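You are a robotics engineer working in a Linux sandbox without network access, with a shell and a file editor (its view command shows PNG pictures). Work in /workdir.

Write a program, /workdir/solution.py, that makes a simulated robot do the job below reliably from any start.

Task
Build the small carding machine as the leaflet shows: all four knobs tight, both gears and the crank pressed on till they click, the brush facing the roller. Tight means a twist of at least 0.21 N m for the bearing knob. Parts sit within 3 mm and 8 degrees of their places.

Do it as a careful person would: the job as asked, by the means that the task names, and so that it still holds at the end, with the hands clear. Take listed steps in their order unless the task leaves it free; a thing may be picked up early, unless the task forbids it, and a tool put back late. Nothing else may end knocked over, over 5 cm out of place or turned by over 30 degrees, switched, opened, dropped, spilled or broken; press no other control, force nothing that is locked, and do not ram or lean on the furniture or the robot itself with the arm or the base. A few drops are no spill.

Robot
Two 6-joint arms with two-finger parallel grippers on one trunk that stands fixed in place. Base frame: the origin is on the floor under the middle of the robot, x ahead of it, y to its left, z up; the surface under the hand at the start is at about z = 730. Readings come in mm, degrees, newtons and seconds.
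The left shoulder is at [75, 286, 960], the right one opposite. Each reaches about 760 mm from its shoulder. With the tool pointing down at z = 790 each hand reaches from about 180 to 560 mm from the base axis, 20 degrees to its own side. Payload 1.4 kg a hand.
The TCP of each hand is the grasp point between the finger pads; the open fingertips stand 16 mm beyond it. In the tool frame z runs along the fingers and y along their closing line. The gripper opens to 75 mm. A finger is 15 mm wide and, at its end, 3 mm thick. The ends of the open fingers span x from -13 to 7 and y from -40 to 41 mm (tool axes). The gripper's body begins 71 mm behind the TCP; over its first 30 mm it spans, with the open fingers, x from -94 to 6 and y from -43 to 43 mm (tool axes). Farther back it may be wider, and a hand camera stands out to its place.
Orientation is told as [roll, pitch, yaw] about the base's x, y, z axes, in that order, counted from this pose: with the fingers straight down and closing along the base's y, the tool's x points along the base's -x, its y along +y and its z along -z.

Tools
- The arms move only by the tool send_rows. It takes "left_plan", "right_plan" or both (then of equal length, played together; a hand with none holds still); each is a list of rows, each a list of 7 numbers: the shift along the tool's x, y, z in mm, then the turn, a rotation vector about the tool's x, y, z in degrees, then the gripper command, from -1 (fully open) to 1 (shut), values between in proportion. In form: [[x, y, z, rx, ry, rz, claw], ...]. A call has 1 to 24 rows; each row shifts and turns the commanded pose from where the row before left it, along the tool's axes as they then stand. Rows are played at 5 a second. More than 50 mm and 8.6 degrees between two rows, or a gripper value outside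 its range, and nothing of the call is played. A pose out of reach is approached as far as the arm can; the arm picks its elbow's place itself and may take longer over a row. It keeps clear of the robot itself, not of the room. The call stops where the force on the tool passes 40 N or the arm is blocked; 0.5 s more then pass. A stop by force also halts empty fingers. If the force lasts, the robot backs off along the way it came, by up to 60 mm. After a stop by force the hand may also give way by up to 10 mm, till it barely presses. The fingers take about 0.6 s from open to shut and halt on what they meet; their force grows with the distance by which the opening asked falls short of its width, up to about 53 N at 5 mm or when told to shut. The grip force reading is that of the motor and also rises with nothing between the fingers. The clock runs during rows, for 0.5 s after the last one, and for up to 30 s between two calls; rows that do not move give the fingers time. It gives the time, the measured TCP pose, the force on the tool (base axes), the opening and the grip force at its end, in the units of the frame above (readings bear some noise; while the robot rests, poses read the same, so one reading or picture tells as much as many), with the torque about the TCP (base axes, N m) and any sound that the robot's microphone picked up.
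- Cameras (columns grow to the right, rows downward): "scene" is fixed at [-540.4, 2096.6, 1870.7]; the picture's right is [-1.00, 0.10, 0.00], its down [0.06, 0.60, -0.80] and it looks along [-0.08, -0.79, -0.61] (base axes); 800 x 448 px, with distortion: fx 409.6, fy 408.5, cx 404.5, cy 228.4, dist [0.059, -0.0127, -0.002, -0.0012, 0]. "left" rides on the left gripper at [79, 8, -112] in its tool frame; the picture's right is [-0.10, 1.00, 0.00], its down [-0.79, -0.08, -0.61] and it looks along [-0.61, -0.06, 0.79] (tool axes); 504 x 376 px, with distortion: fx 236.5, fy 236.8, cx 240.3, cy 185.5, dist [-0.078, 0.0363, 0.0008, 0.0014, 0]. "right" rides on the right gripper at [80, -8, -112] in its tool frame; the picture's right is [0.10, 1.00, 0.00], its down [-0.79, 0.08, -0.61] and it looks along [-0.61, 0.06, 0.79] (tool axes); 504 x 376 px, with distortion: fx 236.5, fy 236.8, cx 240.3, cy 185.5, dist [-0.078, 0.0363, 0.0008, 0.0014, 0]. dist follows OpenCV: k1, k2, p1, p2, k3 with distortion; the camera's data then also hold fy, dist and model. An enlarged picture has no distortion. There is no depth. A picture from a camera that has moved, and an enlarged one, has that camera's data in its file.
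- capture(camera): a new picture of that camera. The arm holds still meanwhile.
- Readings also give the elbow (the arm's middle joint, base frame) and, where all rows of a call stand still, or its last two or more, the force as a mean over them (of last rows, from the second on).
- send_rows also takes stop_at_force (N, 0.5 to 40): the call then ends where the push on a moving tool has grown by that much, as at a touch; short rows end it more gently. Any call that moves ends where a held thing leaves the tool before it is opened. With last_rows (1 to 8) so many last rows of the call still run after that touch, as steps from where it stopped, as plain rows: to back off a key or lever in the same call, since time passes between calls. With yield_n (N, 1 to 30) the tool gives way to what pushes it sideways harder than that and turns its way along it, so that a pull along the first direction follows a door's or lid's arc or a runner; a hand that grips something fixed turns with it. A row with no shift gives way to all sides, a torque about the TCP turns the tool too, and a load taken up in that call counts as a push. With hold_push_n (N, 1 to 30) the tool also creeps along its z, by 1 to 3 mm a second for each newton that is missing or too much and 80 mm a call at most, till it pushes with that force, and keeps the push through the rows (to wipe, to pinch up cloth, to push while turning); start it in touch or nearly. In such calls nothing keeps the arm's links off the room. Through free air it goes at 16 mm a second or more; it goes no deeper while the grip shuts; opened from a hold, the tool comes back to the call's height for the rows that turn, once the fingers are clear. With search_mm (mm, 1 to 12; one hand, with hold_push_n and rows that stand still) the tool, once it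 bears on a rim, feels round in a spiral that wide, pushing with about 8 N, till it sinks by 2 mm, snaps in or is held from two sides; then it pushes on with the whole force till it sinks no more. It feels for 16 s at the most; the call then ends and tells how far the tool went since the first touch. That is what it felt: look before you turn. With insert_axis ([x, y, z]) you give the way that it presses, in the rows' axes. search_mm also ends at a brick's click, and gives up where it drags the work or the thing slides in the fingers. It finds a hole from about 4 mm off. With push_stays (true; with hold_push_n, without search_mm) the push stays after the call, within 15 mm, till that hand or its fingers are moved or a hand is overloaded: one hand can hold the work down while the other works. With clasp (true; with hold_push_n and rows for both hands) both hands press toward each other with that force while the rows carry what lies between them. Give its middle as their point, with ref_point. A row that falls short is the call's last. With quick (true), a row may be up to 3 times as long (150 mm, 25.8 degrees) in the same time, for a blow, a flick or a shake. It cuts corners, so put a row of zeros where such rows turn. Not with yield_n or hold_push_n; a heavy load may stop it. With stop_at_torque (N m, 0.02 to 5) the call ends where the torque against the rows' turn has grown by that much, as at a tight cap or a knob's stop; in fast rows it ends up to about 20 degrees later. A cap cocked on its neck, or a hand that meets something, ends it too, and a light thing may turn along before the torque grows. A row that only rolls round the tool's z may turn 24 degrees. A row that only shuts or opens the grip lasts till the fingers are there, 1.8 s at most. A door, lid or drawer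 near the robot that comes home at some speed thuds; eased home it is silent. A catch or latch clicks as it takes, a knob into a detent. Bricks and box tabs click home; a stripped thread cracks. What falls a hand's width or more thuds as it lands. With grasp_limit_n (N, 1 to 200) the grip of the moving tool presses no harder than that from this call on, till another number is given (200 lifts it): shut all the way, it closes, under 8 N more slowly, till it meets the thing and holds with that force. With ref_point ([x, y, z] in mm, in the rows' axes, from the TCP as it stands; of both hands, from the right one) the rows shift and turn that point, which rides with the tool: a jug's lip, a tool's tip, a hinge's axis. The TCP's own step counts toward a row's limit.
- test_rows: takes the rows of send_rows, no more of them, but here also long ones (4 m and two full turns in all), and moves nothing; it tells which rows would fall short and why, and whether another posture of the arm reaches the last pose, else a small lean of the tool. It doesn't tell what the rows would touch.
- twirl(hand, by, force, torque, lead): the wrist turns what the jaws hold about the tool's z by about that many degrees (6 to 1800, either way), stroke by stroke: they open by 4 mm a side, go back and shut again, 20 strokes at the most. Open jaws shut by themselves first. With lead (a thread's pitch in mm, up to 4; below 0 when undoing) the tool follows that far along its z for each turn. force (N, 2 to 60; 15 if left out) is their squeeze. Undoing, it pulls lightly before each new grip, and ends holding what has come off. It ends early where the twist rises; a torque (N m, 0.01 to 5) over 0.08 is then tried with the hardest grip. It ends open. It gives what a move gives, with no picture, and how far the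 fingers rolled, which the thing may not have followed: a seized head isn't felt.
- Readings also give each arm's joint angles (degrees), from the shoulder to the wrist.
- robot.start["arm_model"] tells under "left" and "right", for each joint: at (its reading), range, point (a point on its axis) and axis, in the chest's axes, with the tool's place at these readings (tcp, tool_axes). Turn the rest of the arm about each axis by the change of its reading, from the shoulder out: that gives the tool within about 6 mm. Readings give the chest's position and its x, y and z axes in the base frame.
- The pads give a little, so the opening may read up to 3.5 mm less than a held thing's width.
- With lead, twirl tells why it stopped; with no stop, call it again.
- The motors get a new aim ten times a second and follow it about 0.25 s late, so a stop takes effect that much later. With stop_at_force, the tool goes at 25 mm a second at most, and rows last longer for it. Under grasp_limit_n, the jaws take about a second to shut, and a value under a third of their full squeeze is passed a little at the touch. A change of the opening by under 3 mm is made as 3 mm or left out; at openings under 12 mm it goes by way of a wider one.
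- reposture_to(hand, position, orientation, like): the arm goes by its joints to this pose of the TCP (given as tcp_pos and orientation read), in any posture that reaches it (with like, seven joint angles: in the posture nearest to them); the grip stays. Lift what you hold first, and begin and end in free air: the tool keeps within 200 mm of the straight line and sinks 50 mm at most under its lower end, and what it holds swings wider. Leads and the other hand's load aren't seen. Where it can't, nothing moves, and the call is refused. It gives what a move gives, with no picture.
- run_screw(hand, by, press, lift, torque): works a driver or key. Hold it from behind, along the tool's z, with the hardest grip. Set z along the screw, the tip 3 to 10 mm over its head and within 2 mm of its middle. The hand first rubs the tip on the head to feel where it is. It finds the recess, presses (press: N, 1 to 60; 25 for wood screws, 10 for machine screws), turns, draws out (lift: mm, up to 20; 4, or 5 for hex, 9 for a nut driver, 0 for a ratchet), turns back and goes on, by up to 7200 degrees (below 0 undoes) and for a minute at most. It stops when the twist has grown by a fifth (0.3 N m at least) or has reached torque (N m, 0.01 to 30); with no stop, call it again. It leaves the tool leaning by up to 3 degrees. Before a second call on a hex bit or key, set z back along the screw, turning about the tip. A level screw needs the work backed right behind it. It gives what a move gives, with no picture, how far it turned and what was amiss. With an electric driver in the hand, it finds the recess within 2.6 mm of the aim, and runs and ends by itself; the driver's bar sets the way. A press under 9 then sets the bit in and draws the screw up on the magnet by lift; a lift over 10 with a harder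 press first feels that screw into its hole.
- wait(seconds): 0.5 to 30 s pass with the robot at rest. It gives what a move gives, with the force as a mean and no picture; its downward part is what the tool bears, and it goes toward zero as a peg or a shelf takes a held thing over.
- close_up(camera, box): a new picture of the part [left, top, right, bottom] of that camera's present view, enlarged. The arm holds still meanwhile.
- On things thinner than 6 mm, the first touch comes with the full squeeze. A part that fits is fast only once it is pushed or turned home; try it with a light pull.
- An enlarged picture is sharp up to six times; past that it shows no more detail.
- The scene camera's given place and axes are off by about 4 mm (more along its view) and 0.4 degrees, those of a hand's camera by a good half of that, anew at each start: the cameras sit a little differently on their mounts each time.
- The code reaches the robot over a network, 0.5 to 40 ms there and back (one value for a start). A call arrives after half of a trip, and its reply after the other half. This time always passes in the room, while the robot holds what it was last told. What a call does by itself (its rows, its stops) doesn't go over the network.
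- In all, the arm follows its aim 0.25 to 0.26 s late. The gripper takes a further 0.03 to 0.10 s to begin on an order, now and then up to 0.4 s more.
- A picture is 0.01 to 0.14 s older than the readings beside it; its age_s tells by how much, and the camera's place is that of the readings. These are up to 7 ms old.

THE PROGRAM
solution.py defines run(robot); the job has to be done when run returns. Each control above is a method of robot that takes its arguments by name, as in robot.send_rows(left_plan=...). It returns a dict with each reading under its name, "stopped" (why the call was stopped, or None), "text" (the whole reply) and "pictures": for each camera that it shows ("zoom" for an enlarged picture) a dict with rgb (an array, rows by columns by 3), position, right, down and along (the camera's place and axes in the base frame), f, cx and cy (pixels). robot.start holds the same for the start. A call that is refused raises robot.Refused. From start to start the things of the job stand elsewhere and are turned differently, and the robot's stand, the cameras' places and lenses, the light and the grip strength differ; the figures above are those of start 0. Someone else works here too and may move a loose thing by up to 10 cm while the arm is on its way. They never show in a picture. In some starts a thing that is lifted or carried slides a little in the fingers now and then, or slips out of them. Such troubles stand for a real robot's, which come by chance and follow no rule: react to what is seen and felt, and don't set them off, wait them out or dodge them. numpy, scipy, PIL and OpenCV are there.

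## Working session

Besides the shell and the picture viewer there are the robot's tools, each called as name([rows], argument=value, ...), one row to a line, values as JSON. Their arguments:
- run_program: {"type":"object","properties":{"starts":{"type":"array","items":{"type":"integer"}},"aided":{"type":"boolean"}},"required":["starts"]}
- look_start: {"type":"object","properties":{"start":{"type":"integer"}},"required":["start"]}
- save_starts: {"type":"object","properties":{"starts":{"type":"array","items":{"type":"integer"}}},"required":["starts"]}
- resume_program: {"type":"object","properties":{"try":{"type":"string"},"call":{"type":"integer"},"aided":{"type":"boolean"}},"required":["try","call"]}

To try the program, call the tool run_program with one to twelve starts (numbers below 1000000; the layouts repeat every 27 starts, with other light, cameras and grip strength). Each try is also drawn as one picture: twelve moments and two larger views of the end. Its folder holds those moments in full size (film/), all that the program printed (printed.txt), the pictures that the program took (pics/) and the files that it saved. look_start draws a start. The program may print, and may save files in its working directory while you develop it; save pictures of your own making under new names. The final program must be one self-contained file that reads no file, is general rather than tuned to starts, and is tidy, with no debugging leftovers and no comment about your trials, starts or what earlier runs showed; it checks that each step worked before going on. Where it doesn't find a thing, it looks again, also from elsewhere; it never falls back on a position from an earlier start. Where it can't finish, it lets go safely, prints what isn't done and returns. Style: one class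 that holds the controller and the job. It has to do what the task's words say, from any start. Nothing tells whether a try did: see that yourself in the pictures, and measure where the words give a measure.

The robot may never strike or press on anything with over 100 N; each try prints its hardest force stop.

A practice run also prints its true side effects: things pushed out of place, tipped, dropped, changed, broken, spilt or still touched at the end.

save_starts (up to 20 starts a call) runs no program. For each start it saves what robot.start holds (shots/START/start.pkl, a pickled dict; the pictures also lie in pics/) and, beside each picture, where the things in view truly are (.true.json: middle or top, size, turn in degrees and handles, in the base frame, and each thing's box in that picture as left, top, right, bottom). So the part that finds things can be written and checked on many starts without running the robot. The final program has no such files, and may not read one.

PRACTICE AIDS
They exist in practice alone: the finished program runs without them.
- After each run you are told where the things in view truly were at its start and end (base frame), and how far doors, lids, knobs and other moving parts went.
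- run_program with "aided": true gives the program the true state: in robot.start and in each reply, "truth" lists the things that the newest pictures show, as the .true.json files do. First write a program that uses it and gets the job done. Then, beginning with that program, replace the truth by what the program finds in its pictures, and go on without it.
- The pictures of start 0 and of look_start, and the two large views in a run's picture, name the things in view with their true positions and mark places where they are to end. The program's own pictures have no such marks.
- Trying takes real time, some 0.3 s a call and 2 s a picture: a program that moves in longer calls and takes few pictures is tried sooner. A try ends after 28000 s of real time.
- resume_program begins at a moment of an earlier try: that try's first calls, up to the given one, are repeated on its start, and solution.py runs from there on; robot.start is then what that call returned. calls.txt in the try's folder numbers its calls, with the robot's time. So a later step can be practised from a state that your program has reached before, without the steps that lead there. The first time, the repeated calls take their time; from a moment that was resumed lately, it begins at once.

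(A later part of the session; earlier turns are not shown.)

```bash
cd /workdir; cat dev/src/f_finding.py dev/src/h_planning.py
```

```text
    # ------------------------------------------------------------ finding

    def surprise(self, view, without=()):
        """On a coarse raster: the depth of what is known, and how much better each stuff explains the colour."""
        tone = tones(cv2.resize(view.rgb, tuple(view.size // 4), interpolation=cv2.INTER_AREA))
        rows, columns = np.indices(tone.shape[:2])
        pixels = np.stack([columns, rows], -1).reshape(-1, 2) * 4 + 1.5
        camera = self.eye(view)
        rays = np.c_[(pixels - view.centre) / view.f, np.ones(len(pixels))] @ camera[:3, :3].T
        depth, expected = (v.reshape(rows.shape) for v in self.first_hits(camera[:3, 3], rays, without=without))
        likely = np.exp(-mismatch(tone[..., None, :], slice(None)) / 2) / STUFF_SPREAD.prod(2)
        likely = likely.transpose(2, 3, 0, 1)
        likely = likely + 0.1 * likely[:, ::-1] + 0.5 * likely[STUFF['any']].max(0) + 0.2
        known = [likely[k].max(0) * cv2.dilate(np.uint8(expected == k), np.ones((3, 3))) for k in np.unique(expected)]
        ratio = np.clip(np.log(likely / np.max(known, 0)), -3, 3) * self.in_view(view, pixels).reshape(rows.shape)
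        ratio = np.where((expected == STUFF['any']) & np.isfinite(depth), np.minimum(ratio, 0), ratio)
        return SimpleNamespace(view=view, camera=camera, rays=rays, depth=depth, ratio=ratio)

    def colour_score(self, model, poses, maps):
        """How well a model's skin at each pose explains colours that nothing known explains; 1 is a full view."""
        skin, score = model.skin, np.zeros(len(poses))
        shaded = (poses[:, 2, :3] @ skin.normal.T < 0.6).astype(int)
        for m in maps:
            relative = inverse(m.camera) @ poses
            middle = carry(relative, [model.centre])[:, 0]
            reach = m.view.size / 2 + (m.view.f * length(model.extent) / np.maximum(middle[:, 2:], 1))
            near = np.flatnonzero((np.abs(self.project(m.view, middle) - m.view.size / 2) < reach).all(1))
            point = carry(relative[near], skin.point)
            cell = np.floor(self.project(m.view, point) / 4).astype(int)
            inside = ((cell >= 0) & (cell < m.view.size // 4)).all(-1) & (point[..., 2] > 20)
            column, row = np.moveaxis(cell * inside[..., None], -1, 0)
            facing = -(skin.normal @ np.swapaxes(relative[near, :3, :3], 1, 2) * unit(point)).sum(-1)
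            shown = inside & (facing > 0) & (point[..., 2] < m.depth[row, column] + 8)
            score[near] += (m.ratio[skin.stuff, shaded[near], row, column] * facing * shown) @ skin.area
        return score / (0.75 * skin.area.sum())

    def heights(self):
        """A function that sets poses down on the bare bench or, where piled, on whatever is known to lie there."""
        bench = self.where(self.bench)
        x, y = grid(np.arange(-260, 400, 5.0), np.arange(-640, 700, 5.0))
        top = carry(bench, [1e5 * Z])[0]
        depth = self.first_hits(top, carry(bench, np.c_[x, y, 0 * x]) - top)[0]
        bare = np.where((np.abs(x) < 165) & (np.abs(y) < 440), 0.0, -9)
        levels = np.stack([bare, np.clip((1 - depth) * 1e5, -9, 140)]).reshape(2, 132, -1)
        levels[1] = cv2.erode(levels[1], np.ones((2, 2)))

        def set_down(model, poses, piled):
            points = carry(inverse(bench) @ poses, model.hull[::len(model.hull) // 120 + 1])
            i, j = np.moveaxis(np.clip(np.rint((points[..., :2] + [260, 640]) / 5), 0, [131, 267]).astype(int), -1, 0)
            return shifted(poses, (levels[piled[:, None], i, j] - points[..., 2]).max(1)[:, None] * Z)
        return set_down

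    def evolve(self, poses, tags, score, jitter, settle, apart):
        """Improve poses by random changes that shrink, keeping several distinct ones alive. Best first."""
        for scale in (1, 1, 0.8, 0.6, 0.45, 0.3, 0.2, 0.12, 0):
            poses = settle(poses, tags)
            merit, kept = score(poses), []
            order = np.argsort(-merit)
            while len(order) and len(kept) < 12 + 40 * scale:
                kept.append(order[0])
                order = order[length(difference(poses[order[:1]], poses[order]) / apart) > 1.1 - 0.6 * scale]
            parents = np.r_[kept, self.random.choice(kept, int(500 * (scale > 0)))].astype(int)
            change = self.random.normal(size=(len(parents), 6)) * jitter * scale * (np.arange(len(parents)) >= len(kept))[:, None]
            poses, tags = nudged(poses[parents], change), tags[parents]
        return poses, merit[kept]

    def candidates(self, model, views, near=None):
        """Poses at which a thing that has come to rest might lie, by its colours, with their scores."""
        maps, set_down = [self.surprise(view) for view in views], self.heights()
        level = self.where(self.bench)[2, 3] + np.sort(model.extent)[0]
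        common = np.bincount(model.skin.stuff, model.skin.area, len(STUFFS)) > 0.25 * model.skin.area.sum()
        seeds, weights = [], []
        for m in maps:
            ahead = np.minimum((level - m.camera[2, 3]) / np.minimum(m.rays[:, 2], -1e-3), m.depth.ravel())
            seeds.append(m.camera[:3, 3] + ahead[:, None] * m.rays)
            weights.append(np.maximum(cv2.blur(m.ratio[common].max((0, 1)), (2, 2)).ravel(), 0) ** 2 * (ahead / m.view.f) ** 2)
        seeds, weights = np.concatenate(seeds), np.concatenate(weights)
        spot = carry(inverse(self.where(self.bench)), seeds)
        weights = weights * (np.abs(spot[:, 0] - 40) < 260) * (np.abs(spot[:, 1]) < 620)
        weights *= 1 if near is None else np.exp(-(length(seeds - near) / 150) ** 2)
        if not weights.any():
            return [], []
        count, hull = 4000, ConvexHull(model.hull)
        corners = model.hull[hull.simplices]
        area = length(np.cross(corners[:, 1] - corners[:, 0], corners[:, 2] - corners[:, 0]))
        down = hull.equations[self.random.choice(len(area), count, p=area / area.sum()), :3]
        R = spin(2, self.random.uniform(0, 360, count)) @ turning(
            unit(np.cross(down, -Z) + 1e-6 * X) * np.degrees(np.arccos(np.clip(-down[:, 2:], -1, 1))))
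        R[::3] = Rotation.random(len(R[::3]), self.random).as_matrix()
        anchors = model.centre + 0.4 * model.extent * self.random.uniform(-1, 1, (count, 3))
        places = seeds[self.random.choice(len(seeds), count, p=weights / weights.sum())]
        poses, centred = pose(places + (R @ (model.centre - anchors)[..., None])[..., 0], R), pose(-model.centre)
        size = length(model.extent)
        tilt, yaw = np.minimum(12, 300 / size), np.minimum(25, 700 / size)
        found, merit = self.evolve(
            poses, (self.random.uniform(size=count) < 0.25).astype(int),
            lambda T: self.colour_score(model, T @ centred, maps) - 0.004 * (T[:, 2, 3] - level),
            np.array([3 + size / 12] * 3 + [tilt, tilt, yaw]),
            lambda T, piled: set_down(model, T @ centred, piled) @ inverse(centred), np.array([8 + size / 6] * 3 + [70] * 3))
        return found @ centred, merit

    def try_pose(self, thing, T, views, doubt):
        """Fit a thing to views from a guess. Gives the evidence for it, its support and the state reached."""
        before = self.snapshot()
        self.believe(thing, thing.parent, inverse(self.where(thing.parent)) @ T, doubt)
        thing.support = thing.evidence = 0.0
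        self.match(views, self.with_riders(thing))
        trial = SimpleNamespace(evidence=thing.evidence, support=thing.support, pose=self.where(thing), state=self.snapshot())
        self.restore(before)
        return trial

    def best_guise(self, thing, trial, views):
        """The best of a fit and of the fits of the thing's other guises at the same place; upright wins a tie."""
        centre = pose(thing.model.centre)
        others = [self.try_pose(thing, trial.pose @ centre @ pose(R=R) @ inverse(centre), views, [1.5, 1.5, 1, 3, 3, 1])
                  for R in thing.model.guises[1:]]
        return max([trial] + others, key=lambda t: t.evidence + 0.5 * t.pose[2, 2])

    def find(self, thing, views, near=None):
        """Search kept views for a thing that lies loose somewhere; with near, its last place is tried too."""
        model, tried, trials = thing.model, [], []
        guesses = [] if thing.lost else [(self.where(thing), 0.3)]
        thing.lost, thing.parent = True, self.bench
        poses, scores = self.candidates(model, views, near)
        for T, score in zip(poses, scores):
            if score > max(0.15, 0.4 * scores[0]) and len(tried) < 5 and all(
                    distance(model, carry(inverse(other) @ T, model.hull)).max() > 7 for other in tried):
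                tried.append(T)
                guesses.append((T, score))
        for T, score in guesses:
            trial = self.try_pose(thing, T, views, [4, 4, 1.5, 7, 7, min(10, 400 / length(model.extent))])
            trials += [(trial.evidence + 3 * score, trial)] if trial.support > FOUND else []
        thing.lost = not trials
        if trials:
            best = self.best_guise(thing, max(trials, key=lambda item: item[0])[1], views)
            self.restore(best.state)
            self.loosen(thing, [1, 1, 0.5, 1, 1, 0.5])
            thing.support = best.support
        return not thing.lost

    def find_bench(self, views):
        """Find the board by its colours, then let its edges and those of the things on it set the arms right."""
        self.bench = self.add_thing('bench', None, np.eye(4), [25, 30, 3, 0.1, 0.1, 3])
        self.frame = self.add_thing('frame', self.bench, FRAME_HOME, [1, 1, 0.1, 0.05, 0.05, 0.3])
        for kind, place in HOLDERS:
            self.add_thing(kind, self.bench, pose(place), [0.7, 0.7, 0.3, 1, 1, 1])
        maps = [self.surprise(view, without=self.things) for view in views]
        marks = [(MODELS['bench'], np.eye(4), 4)] + [(t.model, t.local, 1) for t in (self.frame, self.named('large gear')[0])]
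        x, y, yaw = grid(np.arange(300, 720, 40), np.arange(-320, 400, 40), np.arange(-24, 25, 8))
        poses, _ = self.evolve(pose(np.c_[x, y, 0 * x + BOARD_HEIGHT], spin(2, yaw)), 0 * x,
                               lambda T: sum(share * self.colour_score(m, T @ local, maps) for m, local, share in marks),
                               np.array([20, 20, 0, 0, 0, 3]), lambda T, _: T, np.array([40] * 3 + [8] * 3))
        start = self.snapshot()
        for T in poses:
            self.restore(start)
            self.bench.local = T
            if all(self.match([view], self.things)[0] > 0.45 for view in views):
                return True
        return False

    def find_frame(self):
        """Look at the frame with both cameras and fit it anew, since it may have been moved. Gives the views."""
        frame, views = self.frame, []
        points = carry(self.where(frame), frame.model.centre + (frame.model.extent + [40, 0, 0]) * CUBE * [1, 1, 0.5])
        last, slide = self.where(frame), np.array([1, 1, 0, 0, 0, 0.35])
        for hand in 2 * self.hands_for(points):
            if len(views) < 2:
                self.believe(frame, self.bench, frame.local, 4 * slide)
                with contextlib.suppress(Trouble):
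                    views.append(self.look_at(hand, points, (300, 380, 460), self.with_riders(frame), [v.sight for v in views]))
        if not views:
            raise Trouble('there is no place to see the frame from')
        maps = [self.surprise(view, without=self.with_riders(frame)) for view in views]
        poses, _ = self.evolve(nudged(last, 40 * slide * self.random.normal(size=(600, 6))), np.zeros(600),
                               lambda T: self.colour_score(frame.model, T, maps), 10 * slide, lambda T, _: T,
                               np.array([15] * 3 + [6] * 3))
        trials = [self.try_pose(frame, T, views, 4 * slide + 0.03) for T in [last, self.where(frame), *poses[:4]]]
        self.restore(max(trials, key=lambda trial: trial.evidence).state)
        self.loosen(frame, BUDGE)
        frame.checked = True
        return views

    def hands_for(self, points):
        """The free hands, the one nearest to the points first."""
        return sorted((hand for hand in SIDE if not self.arms[hand].load),
                      key=lambda hand: length(points.mean(0) - SHOULDER * [1, SIDE[hand], 1]))

    def survey(self):
        """Look over the whole bench, each round from other sides, till nothing is missing."""
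        x, y = grid([-115, -40, 40, 115], [-135, -45, 45, 135])
        tiles = [(a, side * b) for side in (1, -1) for a, b in ((-90, 130), (130, 130), (130, 390), (-90, 390))]
        views, sights = [], {tile: [] for tile in tiles}
        for _ in range(3):
            for tile in tiles:
                points = carry(self.where(self.bench), np.c_[x + tile[0], y + tile[1], 0 * x + 10])
                for hand in self.hands_for(points):
                    with contextlib.suppress(Trouble):
                        views.append(self.look_at(hand, points, (330, 400, 480), unlike=sights[tile]))
                        sights[tile].append(views[-1].sight)
                        break
            for thing in self.things:
                if thing.lost:
                    thing.checked = False
                    self.find(thing, views)
            if not any(thing.lost for thing in self.things):
                return

    def inspect(self, thing):
        """Look closely, from two sides, at where a part is thought to lie; then further round that place."""
        cloud = carry(self.where(thing), thing.model.cloud)
        middle, size = cloud.mean(0), length(thing.model.extent)
        ground = np.r_[middle[:2], self.where(self.bench)[2, 3] + 15] + 130 * CUBE * [1, 1, 0]
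        views = []
        for points, ranges in ((np.r_[cloud, middle + 30 * CUBE], size + np.array([150, 200, 270])), (ground, (330, 400))):
            for _ in range(2):
                hand = self.hands_for(points)[0]
                views.append(self.look_at(hand, points, ranges, [thing], [view.sight for view in views]))
            if self.find(thing, views, middle):
                thing.checked = points is not ground
                return
        self.survey()
        if thing.lost:
            raise Trouble(f'the {thing.kind} is not to be seen')

    def named(self, kind):
        return [thing for thing in self.things if thing.kind == kind]


    # ------------------------------------------------------------ choosing grips

    def hold_costs(self, hand, tools, widths, way, without):
        """What it costs to stand at each tool pose, to back off from it, and to draw the part out along way."""
        stages = np.stack([tools, tools @ pose(-BACK_OFF * Z), shifted(tools, way / 2), shifted(tools, way)])
        q, room = self.joints_for(hand, stages)
        room, costs = room.min(0), np.full(len(tools), np.inf)
        body = carry(tools, [[-44, 0, -110]])[:, 0]
        left = np.flatnonzero((room > 5) & (body[:, 2] > self.where(self.bench)[2, 3] + 25))
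        gap = np.full(len(tools), np.inf)
        for stage in q:
            if len(left):
                found = self.clearance(hand, stage[left], widths[left] + SPARE, without, beyond=9)
                gap[left] = np.minimum(gap[left], found)
                left = left[found > 0.5]
        if len(left):
            sight = carry(tools[left], np.linspace(self.arms[hand].mount[:3, 3], 10 * Z, 12)[:-2])
            hidden = self.gaps(sight, 0.0, without) < 2
            hidden |= distance(TRUNK, sight.reshape(-1, 3)).reshape(len(left), -1).min(1) < 15
            costs[left] = 40 / room[left] + 4 * np.exp(-gap[left] / 2.5) + 1.5 * (1 + tools[left, 2, 2]) + 6 * hidden
        return costs

    def way_out(self, thing):
        """The shift that frees a part from its seat or from what stands round it."""
        T, frame = self.where(thing), self.where(self.frame)
        for place in (place for place in self.seats if place.kind == thing.kind):
            short, aside = self.offset(thing, place)
            if short.min() < place.entry and aside.max() < 4:
                return frame[:3, :3] @ place.way * (place.entry - short.min() + HOVER)
        rises = np.arange(15, 80, 10)
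        free = self.gaps(carry(shifted(T, np.outer(rises, Z)), thing.model.cloud), 0.0, [thing]) > 8
        return rises[free.argmax()] * Z

    def target(self, place, short=0.0):
        """Where a part belongs when it is short of its seat; gears and crank go by their roller as it lies."""
        goal = shifted(place.home, short * place.way)
        if place.axle is None:
            return self.where(self.frame) @ goal
        roller = self.seats[place.axle]
        return self.where(roller.part) @ inverse(roller.home) @ goal

    def offset(self, thing, place):
        """How far the spots of a part are short of its seat, and how far to the side of it."""
        on_frame = place.home @ inverse(self.target(place)) @ self.where(thing) @ GRIPS[thing.kind].turns
        miss = carry(on_frame, place.spots) - carry(place.home, place.spots)
        miss = miss[length(miss).max(1).argmin()]
        short = miss @ place.way
        return short, length(miss - np.outer(short, place.way))

    def seat_costs(self, hand, thing, place, tools, widths):
        """What it costs to bring a part to its seat with each of the grips."""
        way = self.where(self.frame)[:3, :3] @ place.way * (place.entry - place.rest + HOVER)
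        return self.hold_costs(hand, self.target(place, place.rest) @ tools, widths, way, [thing])

    def end_costs(self, thing, place):
        """For each hand and grip, the cost at the seat of the best grip of that family."""
        grips, costs = GRIPS[thing.kind], {}
        for hand in SIDE:
            each = self.seat_costs(hand, thing, place, grips.tool, grips.width)
            costs[hand] = np.tile(each.reshape(len(grips.turns), -1).min(0), len(grips.turns))
        return costs

    def start_costs(self, thing):
        grips, way = GRIPS[thing.kind], self.way_out(thing)
        return {hand: self.hold_costs(hand, self.where(thing) @ grips.tool, grips.width, way, [thing]) for hand in SIDE}

    def meeting_poses(self, thing, count):
        """Poses in the free air between the arms at which a part might change hands."""
        places = self.random.uniform([260, -110, 890], [420, 110, 1000], (count, 3))
        return pose(places, Rotation.random(count, self.random).as_matrix()) @ pose(-thing.model.centre)

    def meeting_costs(self, hand, poses, tools):
        """Costs (pose, grip) of holding a part in the air with each of the grips."""
        held = poses[:, None] @ tools
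        room = np.minimum(self.joints_for(hand, held)[1], self.joints_for(hand, held @ pose(-BACK_OFF * Z))[1])
        crossing = SIDE[hand] * held[..., 1, 2]
        fit = (room > 15) & (held[..., 2, 2] < 0.35) & (crossing < 0.3)
        return np.where(fit, 40 / np.maximum(room, 15) + crossing + 1, np.inf)

    @staticmethod
    def hands_apart(tools, widths, other_tools, other_widths):
        """The room between two hands on one part, for each pair of grips."""
        radii = HAND_SPHERES[:, 3] + 0.06 * (14 - HAND_SPHERES[:, 2])
        others = carry(other_tools, hand_centres(other_widths + SPARE)).reshape(-1, 3)
        return np.array([((cdist(own, others) - radii[:, None]).min(0).reshape(len(other_tools), -1) - radii).min(1)
                         for own in carry(tools, hand_centres(widths + SPARE))])

    def plan(self, thing, starts, ends):
        """The cheapest run of holds (hand, tool pose on the part, width) that brings a part to its seat."""
        grips, nodes = GRIPS[thing.kind], {}
        for hand in SIDE:
            noise = self.random.uniform(0, 3, len(grips.cost))
            ranks = [np.argsort(grips.cost + cost + noise)[:count]
                     for cost, count in ((starts[hand], 45), (ends[hand], 60), (noise, 45))]
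            chosen = np.unique(np.concatenate(ranks + [[(grips.cost + starts[hand] + ends[hand]).argmin()]]))
            nodes[hand] = SimpleNamespace(tool=grips.tool[chosen], width=grips.width[chosen], cost=grips.cost[chosen],
                                          start=starts[hand][chosen], end=ends[hand][chosen])
        if isinstance(thing.parent, str):
            own, width = nodes[thing.parent], self.arms[thing.parent].width
            own.tool[0], own.width[0], own.cost[0], own.start[0] = inverse(thing.local), width, 0, 0
            own.end[0] = ends['held']
        runs = {hand: [(cost, [(hand, k)]) for k, cost in enumerate(n.cost + n.start)] for hand, n in nodes.items()}
        best, links = (np.inf, None), None
        for handovers in range(3):
            done = [(cost + end, run) for hand in SIDE for (cost, run), end in zip(runs[hand], nodes[hand].end)]
            best = min([best] + done, key=lambda item: item[0])
            if best[0] < (handovers + 1) * (HANDOVER + 4) or handovers == 2:
                break
            links = links or self.links(thing, nodes)
            totals = {hand: np.array([cost for cost, _ in runs[OTHER[hand]]])[:, None] + links[hand] for hand in SIDE}
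            runs = {hand: [(totals[hand][i, k] + nodes[hand].cost[k], runs[OTHER[hand]][i][1] + [(hand, k)])
                           for k, i in enumerate(totals[hand].argmin(0))] for hand in SIDE}
        if best[1] is None:
            raise Trouble(f'no grip brings the {thing.kind} to its place')
        return [SimpleNamespace(hand=hand, tool=nodes[hand].tool[k], width=nodes[hand].width[k], cost=best[0])
                for hand, k in best[1]]

    def links(self, thing, nodes):
        """For each taking hand, the cost (giver's grip, taker's grip) of a handover."""
        left, right, poses = nodes['left'], nodes['right'], self.meeting_poses(thing, 1500)
        strain = np.full((len(left.tool), len(right.tool)), np.inf)
        for a, b in zip(self.meeting_costs('left', poses, left.tool), self.meeting_costs('right', poses, right.tool)):
            strain = np.minimum(strain, a[:, None] + b)
        apart = self.hands_apart(left.tool, left.width, right.tool, right.width)
        cost = np.where(apart > 2, HANDOVER + strain + 5 * np.exp(-np.abs(apart) / 4), np.inf)
        return {'right': cost, 'left': cost.T}
```

```bash
cd /workdir; cat dev/src/g_motion.py
```

```text
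    # ------------------------------------------------------------ keeping clear

    def arm_shape(self, hand, q, opening=None):
        """Centres (..., n, 3) and radii of spheres that fill a hand and its arm."""
        local = hand_centres(self.opening(hand) if opening is None else opening)
        links, radii = arm_spheres(hand, q)
        centres = np.concatenate([carry(self.tool_at(hand, q), local), carry(self.base_error(hand), links)], -2)
        return centres, np.r_[HAND_SPHERES[:, 3], radii]

    def gaps(self, centres, radii, without=(), beyond=30.0):
        """The least distance from each set of spheres (m, n, 3) to the things on the bench."""
        points, radii = centres.reshape(-1, 3), np.broadcast_to(radii, centres.shape[:-1]).ravel()
        gap = np.full(len(points), beyond)
        for thing in self.things:
            if thing.lost or any(thing is t for t in without):
                continue
            model = thing.model
            local = carry(inverse(self.where(thing)), points)
            near = (np.abs(local - model.centre) - model.extent).max(1) < radii + beyond
            for size in (radii <= 13, radii > 13):
                chosen = np.flatnonzero(near & size)
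                if len(chosen):
                    found = distance(model, local[chosen], beyond + radii[chosen].max()) - radii[chosen]
                    gap[chosen] = np.minimum(gap[chosen], found)
        return gap.reshape(centres.shape[:-1]).min(-1)

    def arms_gap(self, centres, radii, other_centres, other_radii):
        """The least distance from each set of spheres (m, n, 3) to one other set."""
        gap = np.full(len(centres), np.inf)
        for centre, radius in zip(other_centres, other_radii):
            gap = np.minimum(gap, (length(centres - centre) - radii).min(-1) - radius)
        return gap

    def own_gap(self, hand, q, opening):
        """The room between a hand and the robot itself, both as it truly stands and as the robot reads it."""
        both = np.array([q, self.as_read(hand, q)])
        links, radii = arm_spheres(hand, both)
        bulk = HAND_SPHERES[:, 3] > 9
        centres = np.concatenate([carry(forward(hand, both)[0], hand_centres(opening)[..., bulk, :]), links[..., :1, :]], -2)
        sizes = np.r_[HAND_SPHERES[bulk, 3], radii[0]]
        trunk = distance(TRUNK, centres.reshape(-1, 3)).reshape(centres.shape[:-1]) - sizes
        upper_arm = length(centres[0, :, -21:-1, None] - links[0, :, None, -3:]) - sizes[-21:-1, None] - radii[-3:]
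        return np.minimum(trunk.min((0, 2)), upper_arm.min((1, 2)))

    def clearance(self, hand, q, opening=None, without=(), with_load=False, mind_other=False, beyond=30.0):
        """The room left round an arm at each of the joint angles q (m, 6)."""
        load, opening = self.arms[hand].load, self.opening(hand) if opening is None else opening
        centres, radii = self.arm_shape(hand, q, opening)
        gap = self.own_gap(hand, q, opening)
        if load and with_load:
            cloud = carry(self.tool_at(hand, q) @ load.local, load.model.cloud)
            gap = np.minimum(gap, distance(TRUNK, cloud.reshape(-1, 3)).reshape(len(q), -1).min(1))
            centres, radii = np.concatenate([centres, cloud], 1), np.pad(radii, (0, cloud.shape[1]))
        skipped = [*without, load] + ([] if mind_other else [self.arms[OTHER[hand]].load])
        gap = np.minimum(gap, self.gaps(centres, radii, skipped, beyond))
        if mind_other:
            other = self.arm_shape(OTHER[hand], self.joints(OTHER[hand]))
            near = (length(other[0][:, None] - centres.reshape(-1, 3)[::7]).min(1) < 170) & (other[1] > 4)
            gap = np.minimum(gap, self.arms_gap(centres, radii, other[0][near], other[1][near]) - 10)
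        return gap

    def lead_out(self, hand, q):
        """The nearest joint angles, a straight move up or back from q, that leave arm and load good room."""
        T, steps = self.tool_at(hand, q), np.arange(0, 130, 8.0)
        ways = unit(np.array([Z, -T[:3, 2], Z - T[:3, 2], -X, Z - X]))
        lines, room = self.joints_for(hand, shifted(T, steps[:, None] * ways[:, None]))
        gap = self.clearance(hand, lines.reshape(-1, 6), with_load=True, mind_other=True, beyond=25).reshape(room.shape)
        narrowest = np.minimum.accumulate(np.where((room > 2) | (steps == 0), gap, -np.inf), 1)
        merit = np.where(narrowest > min(gap[0, 0] - 0.7, 9), np.minimum(gap, 24) - 0.04 * steps, -np.inf)
        return lines.reshape(-1, 6)[merit.argmax()]

    def route(self, hand, start, goal, margin):
        """Joint angles to pass on the way to goal, such that arm and load keep a margin; None if there are none."""
        ends = forward(hand, [start, goal])[0]
        end_gaps = self.clearance(hand, np.array([start, goal]), with_load=True, mind_other=True)
        stops = [start, goal, self.rest_joints(hand)]
        for T, rise, back in itertools.product(ends, (35, 80, 140, 210), (0, 0.6)):
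            inward = unit((SHOULDER * [1, SIDE[hand], 1] - T[:3, 3]) * [1, 1, 0])
            q, room = backward(hand, shifted(T, rise * (Z + back * inward)))
            stops += [q] if room > 2 else []
        for T, back in itertools.product(ends, (40, 90)):
            q, room = backward(hand, T @ pose(-back * Z))
            stops += [q] if room > 2 else []
        for share in self.random.uniform(size=20):
            q = start + share * (goal - start) + self.random.normal(size=6) * 18 - [0, 20, 0, 0, 0, 0]
            stops += [q] if backward(hand, forward(hand, q)[0])[1] > 10 and q[2] > 25 else []
        stops = np.array(stops)
        roomy = self.clearance(hand, stops, with_load=True, mind_other=True) > margin
        vias = [k for k in range(2, len(stops)) if roomy[k]]
        cost = length((stops[:, None] - stops) * [1.5, 1.5, 1.2, 0.8, 0.8, 0.5]) + 8
        ways = [(0, *via, 1) for count in (0, 1, 2) for via in itertools.permutations(vias, count)]
        ways += [(0, a, 2, b, 1) for a, b in itertools.permutations(vias[1:], 2) if roomy[2]]
        ways.sort(key=lambda way: cost[way[:-1], way[1:]].sum())
        free = {}

        def passable(a, b):
            if (a, b) not in free:
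                q = np.linspace(stops[a], stops[b], int(cost[a, b] / 2.5) + 2)
                tools = forward(hand, q)[0]
                need = np.full(len(q), margin)
                for end, gap in zip(ends, end_gaps):
                    need = np.minimum(need, gap - 1 + 0.15 * length(tools[:, :3, 3] - end[:3, 3]))
                free[a, b] = (self.clearance(hand, q, with_load=True, mind_other=True, beyond=margin + 1) > need).all()
            return free[a, b]

        for way in ways:
            legs = list(zip(way, way[1:]))
            if len(free) < 150 and all(free.get(leg, True) for leg in legs) and all(passable(*leg) for leg in legs):
                return stops[list(way)]
        return None

    @staticmethod
    def rest_joints(hand):
        return backward(hand, pose([270, SIDE[hand] * 320, 1010], spin(1, -15) @ DOWN))[0]

    # ------------------------------------------------------------ moving

    def as_read(self, hand, q):
        """The joint readings at which the arm truly stands at q."""
        return q - self.joint_error(hand, q - self.joint_error(hand, q))

    def play(self, hand, aims, opening=None, **options):
        """Set the fingers, then command a run of poses. Gives False where the robot ended it early."""
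        arm = self.arms[hand]
        if opening is not None:
            arm.claw, aims = float(np.clip(1 - 2 * opening / FULL_OPENING, -1, 1)), [arm.aim, *aims]
        for first in range(0, len(aims), 24):
            chunk = np.asarray(aims[first:first + 24])
            steps = inverse(np.concatenate([[arm.aim], chunk[:-1]])) @ chunk
            rows = np.c_[steps[:, :3, 3], Rotation.from_matrix(steps[:, :3, :3]).as_rotvec(degrees=True),
                         np.full(len(steps), arm.claw)]
            try:
                self.take_reading(self.robot.send_rows(**{hand + '_plan': rows.round(4).tolist()}, **options))
            except self.robot.Refused as refusal:
                raise Trouble(f'a move of the {hand} arm was refused: {refusal}') from refusal
            arm.aim = chunk[-1]
            if self.reading['stopped'] or 'out of reach' in self.reading['text']:
                arm.aim = self.read_pose(hand)
                return False
        return True

    def follow(self, hand, stops, pace):
        """Go through true joint angles in straight joint moves, easing in and out."""
        self.arms[hand].sag = np.zeros(6)
        stops = [backward(hand, self.arms[hand].aim)[0]] + [self.as_read(hand, q) for q in stops]
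        q = np.concatenate([np.linspace(a, b, 40, endpoint=False) for a, b in zip(stops, stops[1:])] + [stops[-1:]])
        tools = forward(hand, q)[0]
        steps = difference(tools[:-1], tools[1:])
        effort = np.maximum.reduce([length(steps[:, :3]) / 36, length(steps[:, 3:]) / 7.5,
                                    np.abs(np.diff(q, axis=0)).max(1) / 8]) / pace
        done = np.r_[0, np.cumsum(effort + 1e-9)]
        speeds = np.ones(int(done[-1]) + 3)
        speeds[[0, -2, -1]] = 0.5, 0.5, 0.2
        marks = np.cumsum(speeds) / speeds.sum() * done[-1]
        return self.play(hand, forward(hand, np.array([np.interp(marks, done, joint) for joint in q.T]).T)[0])

    def travel(self, hand, goal):
        """Like go_to, but the other arm makes room if it has to."""
        alone, together = (self.clearance(hand, goal[None], with_load=True, mind_other=minded)[0] for minded in (False, True))
        if together < min(alone, 25) and not self.arms[OTHER[hand]].load:
            self.rest(OTHER[hand])
        try:
            self.go_to(hand, goal)
        except Trouble:
            if self.reading['stopped'] or self.arms[OTHER[hand]].load:
                raise
            self.rest(OTHER[hand])
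            self.go_to(hand, goal)

    def go_to(self, hand, goal):
        """Go to true joint angles by a clear way, with a straight run where start or end is tight."""
        start = self.joints(hand)
        ends = self.lead_out(hand, start), self.lead_out(hand, goal)
        for margin, pace in ((22, 1), (11, 0.4)):
            stops = self.route(hand, *ends, margin)
            if stops is not None:
                break
        else:
            raise Trouble(f'there is no clear way for the {hand} arm')
        arrived = np.abs(stops[0] - start).max() < 0.3 or self.glide(hand, self.tool_at(hand, stops[0]), 14)
        arrived = arrived and self.follow(hand, stops[1:], pace)
        arrived = arrived and (np.abs(stops[-1] - goal).max() < 0.3 or self.glide(hand, self.tool_at(hand, goal), 10))
        if not arrived:
            raise Trouble(f'the {hand} arm was stopped on its way')

    def rest(self, hand):
        if np.abs(self.joints(hand) - self.rest_joints(hand)).max() > 4:
            self.go_to(hand, self.rest_joints(hand))

    def trace(self, hand, tools, efforts=0.0, **options):
        """Lead the tool through true poses that lie close together; efforts are added to the joints' aims."""
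        q = self.as_read(hand, self.joints_for(hand, tools)[0]) + self.arms[hand].sag + efforts
        return self.play(hand, forward(hand, q)[0], **options)

    def effort(self, hand, force, point, q=None):
        """By how much the soft joints must be aimed beyond where they stand to exert a force at a point."""
        _, points, axes = forward(hand, self.joints(hand) if q is None else q)
        return (np.cross(point - points, force) * axes).sum(1) / 1000 * (1 / STIFFNESS + USUAL_FLEX)

    def aimed(self, hand):
        """The true pose that the tool would have if nothing held it back."""
        q = backward(hand, self.arms[hand].aim)[0] - self.arms[hand].sag
        return self.tool_at(hand, q + self.joint_error(hand, q))

    def glide(self, hand, goal, step=8.0, **options):
        """Move the tool along a straight line."""
        start = self.aimed(hand)
        change = difference(start, goal)
        count = int(max(length(change[:3]), 2 * length(change[3:])) / step) + 1
        return self.trace(hand, nudged(start, np.outer(np.arange(1, count + 1) / count, change)), **options)

    def ease(self, hand, goal):
        """Take the aim straight through the joints to a pose near the tool, which lets any push fade."""
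        start = backward(hand, self.arms[hand].aim)[0]
        end = self.as_read(hand, self.joints_for(hand, goal)[0]) + self.arms[hand].sag
        count = int(np.abs(end - start).max() / 2) + 2
        self.play(hand, forward(hand, np.linspace(start, end, count + 1)[1:])[0])

    def settle(self, hand, goal, spots, tolerance, way=Z, lead=()):
        """Correct the aim till spots that ride on the tool stand within tolerance; along way counts less.

        With lead, the tool first creeps in from those distances along way, so that no joint has to turn back.
        """
        for short in [*lead] + [0] * (7 - len(lead) // 2):
            aim = shifted(goal, short * way)
            if length(difference(self.aimed(hand), aim)) > 0.2 and not self.glide(hand, aim):
                raise Trouble(f'the {hand} hand was stopped')
            here = self.where(hand)
            miss = carry(here, spots) - carry(aim, spots)
            excused = (0.75 if lead else 0.6) * np.outer(miss @ way, way)
            if not short and length(miss - excused).max() < tolerance:
                return
            wanted, reached = self.joints_for(hand, np.array([shifted(aim, excused.mean(0) * bool(lead)), here]))[0]
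            self.arms[hand].sag = np.clip(self.arms[hand].sag + 0.75 * (wanted - reached), -4, 4)

    def fingers(self, hand, opening):
        self.play(hand, [], opening)

    def snap(self, hand, points=None, least=90):
        """A view from a hand's camera, enlarged to just hold the given points."""
        lens = self.arms[hand].lens
        size = np.array(lens['rgb'].shape[1::-1])
        low, high = np.zeros(2), size
        if points is not None:
            seen = carry(inverse(self.camera(hand)), points)
            pixels = lens['f'] * seen[:, :2] / np.maximum(seen[:, 2:], 20) + [lens['cx'], lens['cy']]
            pixels = np.clip(pixels, 0, size)
            half = size / 2 * np.clip(((np.ptp(pixels, axis=0) + 24) / size).max(), least / size[0], 1)
            middle = np.clip((pixels.min(0) + pixels.max(0)) / 2, half, size - half)
            low, high = middle - half, middle + half
        picture = self.robot.close_up(camera=hand, box=[int(round(v)) for v in (*low, *high)])['pictures']['zoom']
        if self.bench is None:
            self.balance(hand, picture)
        return self.prepare_view(hand, picture)

    def viewpoints(self, hand, points, ranges, through=(), unlike=(), faces=Z):
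        """Joint angles from which the hand's camera sees the points, the best first.

        The things in through hide nothing. Lines of sight like those in unlike are avoided, and so are
        those that graze a plane with the normal faces.
        """
        arm, target = self.arms[hand], points.mean(0)
        away, bearing, slant, roll = grid(ranges, np.arange(0, 360, 20), (12, 27, 42, 57, 72), (-60, -30, 0, 30, 60))
        R = spin(2, bearing) @ spin(1, -slant) @ DOWN @ spin(2, roll) @ spin(1, 17)
        sight = R @ spin(1, -17) @ Z
        q, room = self.joints_for(hand, pose(target - away[:, None] * sight - R @ arm.mount[:3, 3], R))
        cameras = self.tool_at(hand, q) @ arm.mount
        seen = carry(inverse(cameras), points)
        across, down = seen[..., 0] / seen[..., 2], seen[..., 1] / seen[..., 2]
        framed = (np.abs(across) < 1) & (down > -0.77) & (down < -0.12)
        cost = away / 250 + slant / 90 + length(q - self.joints(hand)) / 120
        cost += 5 * np.exp(-(sight @ faces / 0.35) ** 2)
        for earlier in unlike:
            cost += 2 * np.exp(-(length(sight - earlier) / 0.5) ** 2)
        chosen = np.flatnonzero((room > 20) & (cameras[:, 0, 3] > 150))
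        chosen = chosen[np.argsort((cost - 4 * framed.mean(1))[chosen])[:150]]
        if len(chosen):
            chosen = chosen[self.clearance(hand, q[chosen], with_load=True, mind_other=True) > 25][:50]
        centres, radii = self.arm_shape(OTHER[hand], self.joints(OTHER[hand]))
        for k in chosen:
            origin = cameras[k, :3, 3]
            rays = points - origin
            along = np.clip((centres - origin) @ rays.T / (rays ** 2).sum(1), 0, 1)
            free = (length(origin + along[..., None] * rays - centres[:, None]) > radii[:, None]).all(0)
            free &= self.first_hits(origin, rays, without=through)[0] > 1 - 3 / length(rays)
            cost[k] -= 5 * (framed[k] & free).mean()
        return q[chosen[np.argsort(cost[chosen])]]

    def look_at(self, hand, points, ranges, through=(), unlike=()):
        """Bring a hand's camera to a good place and take in a view of the points."""
        places = self.viewpoints(hand, points, ranges, through, unlike)
        if len(places) < 20 and not self.arms[OTHER[hand]].load:
            self.rest(OTHER[hand])
            places = self.viewpoints(hand, points, ranges, through, unlike)
        for q in places[:6]:
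            try:
                self.travel(hand, q)
            except Trouble:
                continue
            view = self.snap(hand, points)
            self.absorb([view])
            view.sight = unit(points.mean(0) - self.camera(hand)[:3, 3])
            return self.keep(view)
        raise Trouble(f'the {hand} camera has no place to look from')
```

```bash
cd /workdir; cat dev/src/i_handling.py dev/src/i_screwing.py dev/src/i_tpress.py
```

```text
    # ------------------------------------------------------------ handling a part

    def views_of(self, thing, hands, spots=()):
        """From each camera, a view of a thing with its surroundings and enlarged ones of the spots it can see."""
        T, views = self.where(thing), []
        for hand in hands:
            views.append(self.snap(hand, carry(T, thing.model.centre + (thing.model.extent + 25) * CUBE)))
            for spot in spots:
                pixel = self.project(views[-1], carry(inverse(self.camera(hand)), [spot]))
                if length(thing.model.extent) > 40 and self.in_view(views[-1], pixel)[0]:
                    views.insert(0, self.snap(hand, spot + 20 * CUBE))
        return views

    def holds(self, hand, width):
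        return max(width - 7.5, 0.35 * width) < self.opening(hand) < width + 3

    def watch(self, thing, hands, spots=()):
        """Measure anew how a held part sits in the fingers, and how it stands to what is round it."""
        if not self.holds(thing.parent, self.arms[thing.parent].width):
            raise Trouble(f'the {thing.kind} has left the fingers')
        views = self.views_of(thing, hands, spots)
        for slid in (1, 5):
            self.loosen(thing, slid * SLIP, 10 * Z)
            self.absorb(views)
            if thing.support > FOUND:
                return
        raise Trouble(f'the {thing.kind} is not seen in the fingers')

    def grasp(self, thing, hold):
        """Take a part, from where it lies or from the other hand."""
        hand, giver = hold.hand, thing.parent if isinstance(thing.parent, str) else None
        arm, spot, planned = self.arms[hand], [10 * Z], self.where(thing)
        self.fingers(hand, hold.width + SPARE)
        self.travel(hand, self.joints_for(hand, planned @ hold.tool @ pose(-BACK_OFF * Z))[0])
        for back in (BACK_OFF, 0):
            self.settle(hand, self.where(thing) @ hold.tool @ pose(-back * Z), spot, 1 + back / 10)
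            if giver:
                self.watch(thing, SIDE)
            else:
                self.loosen(thing, [2, 2, 0.5, 1, 1, 1] if back else [0.5] * 6)
                self.absorb(self.views_of(thing, [hand]))
                if back and (thing.support < FOUND or length(difference(planned, self.where(thing))) > 12):
                    thing.checked = False
                    raise Trouble(f'the {thing.kind} is not where it was')
        self.settle(hand, self.where(thing) @ hold.tool, spot, 1.0)
        self.fingers(hand, 0)
        if not self.holds(hand, hold.width):
            self.fingers(hand, hold.width + SPARE)
            self.back_off(hand)
            thing.checked = False
            raise Trouble(f'the grip on the {thing.kind} missed')
        held = inverse(self.where(hand)) @ self.where(thing) @ hold.tool
        squared = pose(held[:3, 3] * [1, 0, 1], turning(np.degrees(np.cross(held[:3, 1], Y))) @ held[:3, :3])
        self.believe(thing, hand, squared @ inverse(hold.tool), [0.1] * 6)
        self.loosen(thing, [0.5, 0.4, 0.5, 0.8, 1, 0.8], 10 * Z)
        arm.load, arm.width = thing, hold.width
        if giver:
            self.arms[giver].load = None
            self.fingers(giver, self.arms[giver].width + SPARE)
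            self.back_off(giver)

    def back_off(self, hand):
        self.glide(hand, self.where(hand) @ pose(-BACK_OFF * Z))

    def release(self, thing, parent):
        """Open the fingers and draw the hand back; the part then rides on parent."""
        hand = thing.parent
        self.believe(thing, parent, inverse(self.where(parent)) @ self.where(thing), [1, 1, 2, 2, 2, 1])
        self.arms[hand].load = None
        self.fingers(hand, self.arms[hand].width + SPARE)
        self.back_off(hand)

    def put_down(self, thing, keep_off=()):
        """Lay a held part on a free spot of the bench, as little turned as may be and clear of some points."""
        hand, model, count = thing.parent, thing.model, 1500
        bench, set_down = self.where(self.bench), self.heights()
        sides = Rotation.create_group('O').as_matrix()
        sides = sides[np.argsort(-(sides[:, 2] @ self.where(thing)[2, :3]))[:8]]
        R = spin(2, self.random.uniform(0, 360, count)) @ sides[self.random.integers(len(sides), size=count)]
        places = self.random.uniform([-160, -430, 0], [160, 430, 0], (count, 3))
        poses = set_down(model, bench @ pose(places, R) @ pose(-model.centre), np.zeros(count, int))
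        around = carry(poses, model.centre + (model.extent + 18) * np.stack(grid(*[np.linspace(-1, 1, 7)] * 3), 1))
        around[..., 2] = np.maximum(around[..., 2], bench[2, 3] + 6)
        free = self.gaps(around, 0.0, [thing], 8) > 4
        free &= (np.abs(carry(inverse(bench), around[:, ::6].reshape(-1, 3))[:, :2]) < [175, 450]).reshape(count, -1).all(1)
        if len(keep_off):
            free &= cdist(carry(poses, [model.centre])[:, 0, :2], keep_off[:, :2]).min(1) > length(model.extent[:2]) + 20
        poses = poses[free]
        tools = poses @ inverse(thing.local)
        costs = self.hold_costs(hand, tools, np.full(len(tools), self.arms[hand].width), 40 * Z, [thing])
        costs += 3 * (1 - poses[:, 2, 2]) + length(tools[:, :3, 3] - self.where(hand)[:3, 3]) / 150
        if not np.isfinite(costs).any():
            raise Trouble(f'there is no free spot for the {thing.kind}')
        goal = poses[costs.argmin()]
        self.travel(hand, self.joints_for(hand, shifted(goal, 25 * Z) @ inverse(thing.local))[0])
        self.watch(thing, [hand])
        self.settle(hand, shifted(goal, 6 * Z) @ inverse(thing.local), [10 * Z], 2.5)
        self.glide(hand, shifted(goal, -2 * Z) @ inverse(thing.local), 3)
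        self.release(thing, self.bench)
        thing.checked = False

    def hand_over(self, thing, hold):
        """Hold a part out where the other hand can take it with the given grip."""
        giver, taker = thing.parent, hold.hand
        poses, own = self.meeting_poses(thing, 12000), inverse(thing.local)
        cost = (self.meeting_costs(giver, poses, own[None]) + self.meeting_costs(taker, poses, hold.tool[None]))[:, 0]
        for k in np.argsort(cost)[:min(np.isfinite(cost).sum(), 40)]:
            q = self.joints_for(giver, poses[k] @ own)[0]
            taking = self.joints_for(taker, poses[k] @ hold.tool @ pose(np.outer([0, -BACK_OFF], Z)))[0]
            centres, radii = self.arm_shape(giver, q)
            room = min(self.clearance(giver, q[None], with_load=True)[0], self.clearance(taker, taking).min(),
                       self.arms_gap(*self.arm_shape(taker, taking), centres[radii > 20], radii[radii > 20]).min() + 10)
            if room > 25:
                self.rest(taker)
                self.travel(giver, q)
                return self.grasp(thing, hold)
        raise Trouble(f'no place to pass the {thing.kind} on')

    def fetch(self, thing, place):
        """Get a part into a hand, in a grip with which it can be put on its seat."""
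        grips, ends = GRIPS[thing.kind], self.end_costs(thing, place)
        for _ in range(4):
            if not isinstance(thing.parent, str):
                hold, way = self.plan(thing, self.start_costs(thing), ends)[0], self.way_out(thing)
                self.grasp(thing, hold)
                self.glide(hold.hand, shifted(self.where(hold.hand), way), 5)
            hand = thing.parent
            self.watch(thing, [hand])
            turned = grips.turns @ inverse(thing.local)
            costs = self.seat_costs(hand, thing, place, turned, np.full(len(turned), self.arms[hand].width))
            ends['held'] = costs.min()
            holds = self.plan(thing, {side: np.full(len(grips.cost), np.inf) for side in SIDE}, ends)
            if len(holds) == 1:
                thing.local = inverse(turned[costs.argmin()])
                return
            self.hand_over(thing, holds[1])
        raise Trouble(f'no good grip on the {thing.kind}')

    def post_watcher(self, thing, spots, way):
        """Bring the free hand's camera to where it sees the spots from another side. Gives the cameras to use."""
        hand = thing.parent
        points = (spots[:, None] + 9 * CUBE).reshape(-1, 3)
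        sight = unit(points.mean(0) - self.camera(hand)[:3, 3])
        for q in self.viewpoints(OTHER[hand], points, (230, 300, 380, 470), [self.frame], [sight, -Z], way)[:4]:
            with contextlib.suppress(Trouble):
                self.go_to(OTHER[hand], q)
                return list(SIDE)
        return [hand]

    def engage(self, thing, place):
        """Line a held part up with its seat and feel it in by a few millimetres. Gives the cameras that see it."""
        hand, way = thing.parent, self.where(self.frame)[:3, :3] @ place.way
        bite = min(place.entry - place.rest + 2, 9)

        def tool(short):
            return self.target(place, short) @ inverse(thing.local)

        def spots():
            return carry(self.target(place, place.entry), place.spots)

        self.travel(hand, self.joints_for(hand, tool(place.entry + HOVER))[0])
        hands = self.post_watcher(thing, spots(), way)
        self.watch(thing, hands)
        if self.frame.support < 0.42 and not self.frame.checked:
            raise Trouble('the frame is not where it was')
        for _ in range(5):
            self.settle(hand, tool(place.entry + 8), carry(thing.local, place.spots), 1.8, way)
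            self.watch(thing, hands, spots())
            self.settle(hand, tool(place.entry + 1), carry(thing.local, place.spots), 0.8, way, (4.5, 2))
            bottom = tool(place.entry - bite)
            self.glide(hand, bottom, 2.5)
            for radius in (1.5, 3):
                if (self.where(hand) - bottom)[:3, 3] @ way > bite - 4.5:
                    self.stir(hand, tool(place.entry - 2), way, radius, spots().mean(0), FEEL)
                    self.glide(hand, bottom, 2.5)
            self.watch(thing, hands)
            short, aside = self.offset(thing, place)
            if short.max() < place.entry - 2.5 and aside.max() < 2.5:
                return hands
            self.glide(hand, tool(place.entry + HOVER))
        raise Trouble(f'the {thing.kind} does not go in')

    def stir(self, hand, goal, way, radius, point, force):
        """Circle about a pose in a spiral that opens and closes again, bearing lightly against way at a point."""
        across, rows = unit(np.cross(way, [0.1, 1, 0.1])), np.arange(20)[:, None]
        angle, size = rows * 2 * np.pi / 6.5, radius * np.interp(rows, (0, 7, 15, 19), (0.4, 1, 1, 0))
        self.trace(hand, shifted(goal, size * (np.cos(angle) * across + np.sin(angle) * np.cross(way, across))),
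                   np.interp(rows, (0, 2, 17, 19), (0.3, 1, 1, 0)) * self.effort(hand, -force * way, point))

    def set_on(self, thing, place):
        """Put a held part on its seat and let go."""
        hand = thing.parent
        hands = self.engage(thing, place)
        way = self.where(self.frame)[:3, :3] @ place.way
        bottom = self.target(place, place.rest - 2) @ inverse(thing.local)
        self.glide(hand, bottom, 4)
        if (self.where(hand) - bottom)[:3, 3] @ way > 5 or place.axle is not None:
            self.stir(hand, bottom, way, 1.2, carry(self.where(thing), place.spots).mean(0), 2 * FEEL)
        self.release(thing, self.frame)
        self.loosen(self.frame, BUDGE / 2)
        self.frame.checked = False
        return hands

    def review(self, thing, place, hands):
        """See whether a part that was let go stayed where the fingers left it or settled on its seat."""
        views = self.views_of(thing, hands)
        thing.lost = True
        self.absorb(views)
        short = 0 if place.axle is None else self.offset(thing, place)[0][0]
        trials = [self.try_pose(thing, T, views, [1, 1, 1.5, 2, 2, 1]) for T in (self.where(thing), self.target(place, short))]
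        best = max(trials, key=lambda trial: trial.evidence)
        self.restore(best.state)
        if best.support < FOUND:
            thing.checked = False
            raise Trouble(f'the {place.name} is not seen in its place')

    def is_on(self, thing, place):
        """Whether a part sits on its seat, or far enough on it to be screwed or pressed home."""
        short, aside = self.offset(thing, place)
        allowed = place.entry - 3 if place.rest else 1.8
        return not isinstance(thing.parent, str) and np.abs(short).max() < allowed and aside.max() < 2.5


    # ------------------------------------------------------------ screwing

    def best_stroke(self, thing, place):
        """The hand, and its tool poses on the frame, that turn a knob clockwise farthest in one go."""
        grips, frame, options = GRIPS['knob'], self.where(self.frame), []
        tools = place.home @ grips.tool.reshape(len(grips.turns), -1, 4, 4)[:, grips.cost[:len(grips.cost) // len(grips.turns)] == 0]
        for hand in SIDE:
            q, room = self.joints_for(hand, frame @ shifted(tools, np.outer([-2, 7], Z)[:, None, None]))
            free = room.min(0) > 14
            for level in q:
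                if free.any():
                    free[free] = self.clearance(hand, level[free], KNOB_OPENING, [thing], beyond=9) > 4
            ahead = np.cumprod([np.roll(free, k, 0) for k in range(16)], 0).sum(0)
            merit = ahead - tools[..., 2, 2]
            turn, grip = np.unravel_index(merit.argmax(), merit.shape)
            options.append((merit.max(), hand, tools[turn, grip], 15 * (ahead[turn, grip] - 1)))
        _, hand, first, sweep = max(options, key=lambda option: option[0])
        if sweep < 30:
            raise Trouble(f'no room to turn the {place.name}')
        turns = pose(R=spin(2, -np.linspace(0, sweep, 2 * sweep // 15 + 1)))
        return hand, place.home @ turns @ inverse(place.home) @ first, sweep

    def knob_height(self, thing, place, hand):
        """Measure how far a knob on its stud still is from its seat."""
        self.believe(thing, self.frame, shifted(place.home, self.offset(thing, place)[0] * Z), [0.2, 0.2, 1.5, 0.5, 0.5, 0.1])
        self.absorb(self.views_of(thing, [hand]))
        if thing.support < FOUND:
            thing.checked = False
            raise Trouble(f'the {place.name} is not seen on its stud')
        return self.offset(thing, place)[0][0]

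    def screw(self, thing, place):
        """Run a knob down its stud, stroke by stroke, till it takes the twist."""
        hand, stroke, sweep = self.best_stroke(thing, place)
        height = self.offset(thing, place)[0][0]

        def tools():
            return self.where(self.frame) @ shifted(stroke, (height - 2) * Z)

        self.fingers(hand, KNOB_OPENING)
        self.travel(hand, self.joints_for(hand, shifted(tools()[0], 20 * Z))[0])
        for count in range(int(2 * 360 * place.rest / PITCH / sweep) + 5):
            if count % 4 == 0:
                height = self.knob_height(thing, place, hand)
            self.settle(hand, tools()[0], [8 * Z], 2.5)
            stride = 2 if height > 1.2 else 1
            if self.trace(hand, tools()[stride::stride], opening=0, stop_at_torque=TWIST, quick=stride > 1):
                height = max(height - PITCH * sweep / 360, 0)
                thing.local = shifted(place.home, height * Z)
            else:
                resisted = 'torque' in (self.reading['stopped'] or '') and self.holds(hand, 28)
                self.fingers(hand, KNOB_OPENING)
                height = self.knob_height(thing, place, hand)
                if resisted and height < 0.8:
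                    self.glide(hand, shifted(self.where(hand), 25 * Z))
                    return
            reached = length(difference(tools(), self.aimed(hand)[None])).argmin()
            self.trace(hand, tools()[:reached + 1:3][::-1], opening=KNOB_OPENING, quick=True)
        raise Trouble(f'the {place.name} does not get tight')



    # ------------------------------------------------------------ pressing

    def bearings(self, hand, face, force, run=0.0):
        """Tool poses on a face (z outward) whose fingertips bear on it either side of its middle, with their costs.

        The face gives way by run.
        """
        around, tilt = grid(np.arange(0, 360, 15), np.arange(-45, 46, 15))
        tips = np.c_[-6 * np.sign(tilt), 0 * tilt, 16 + 0 * tilt]
        tools = pose(R=spin(2, around) @ spin(1, 180 + tilt)) @ pose(-tips)
        near, way, widths = face @ pose(4 * Z) @ tools, face[:3, 2], np.full(len(tools), STRADDLE - SPARE)
        loose = [t for t in self.things if t.parent is self.frame and not any(t is place.part for place in self.seats)]
        costs = np.maximum(self.hold_costs(hand, near, widths, 10 * way, ()),
                           self.hold_costs(hand, shifted(near, -run * way), widths, 10 * way, loose))
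        for k in np.flatnonzero(np.isfinite(costs)):
            q = self.joints_for(hand, near[k])[0]
            effort = self.effort(hand, -force * way, face[:3, 3], q)
            room = slack(self.as_read(hand, q) + effort)
            costs[k] += np.abs(effort).max() / 1.5 + self.random.uniform(0, 1) + (40 / room if room > 3 else np.inf)
        best = np.argsort(costs)[:min(np.isfinite(costs).sum(), 30)]
        return [SimpleNamespace(hand=hand, tool=tools[k], tip=tips[k], cost=costs[k],
                                shape=self.arm_shape(hand, self.joints_for(hand, near[k])[0], STRADDLE)) for k in best]

    def pair_of_bearings(self, top, hub, run):
        """The best way for one hand to bear down on the face top while the other pushes on the face hub."""
        pairs = [pair for hand in SIDE for pair in itertools.product(
            self.bearings(hand, top, HOLD_DOWN), self.bearings(OTHER[hand], hub, PUSHES[0], run))]
        for down, push in sorted(pairs, key=lambda pair: pair[0].cost + pair[1].cost):
            if self.arms_gap(down.shape[0][None], down.shape[1], *push.shape)[0] > 28:
                return down, push
        raise Trouble('there is no room for both hands to press')

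    def bear(self, hand, tool, face, newtons):
        """Hold the tool at a pose and push against a face, with one force for each row."""
        efforts = np.outer(newtons, self.effort(hand, -face[:3, 2], face[:3, 3]))
        return self.trace(hand, np.array([tool] * len(efforts)), efforts)

    def press(self, thing, place):
        """Push a part along its axle till it clicks, while the other hand holds the frame down by the nearest knob."""
        short, clicks = self.offset(thing, place)[0][0], self.clicks
        knob = min((other for other in self.seats if other.kind == 'knob'),
                   key=lambda other: length(other.home[:3, 3] - place.home[:3, 3]))

        def top():
            return self.where(knob.part) @ pose(33 * Z)

        def hub(out=short):
            return self.target(place, out) @ pose(-place.spots[0], spin(1, -90))

        down, push = self.pair_of_bearings(top(), hub(), short)
        self.rest(push.hand)
        for bearing, face in ((down, top), (push, hub)):
            self.fingers(bearing.hand, STRADDLE)
            self.go_to(bearing.hand, self.joints_for(bearing.hand, face() @ pose(14 * Z) @ bearing.tool)[0])
            self.absorb(self.views_of(thing, [bearing.hand]))
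        for bearing, face in ((down, top), (push, hub)):
            self.settle(bearing.hand, face() @ bearing.tool, [bearing.tip], 1.2, face()[:3, 2], (6, 3))
        try:
            for force in PUSHES:
                self.bear(down.hand, top() @ down.tool, top(), np.linspace(5, HOLD_DOWN, 6))
                self.glide(push.hand, hub(2) @ push.tool, 3)
                self.bear(push.hand, hub(2) @ push.tool, hub(2), np.interp(range(12), (0, 5, 6, 11), (4, force, force, 0)))
                self.ease(down.hand, top() @ down.tool)
                if self.clicks > clicks:
                    return
            raise Trouble(f'the {place.name} does not click')
        finally:
            for bearing, face in ((push, hub), (down, top)):
                self.ease(bearing.hand, face() @ pose(14 * Z) @ bearing.tool)
            self.loosen(self.frame, BUDGE)
```

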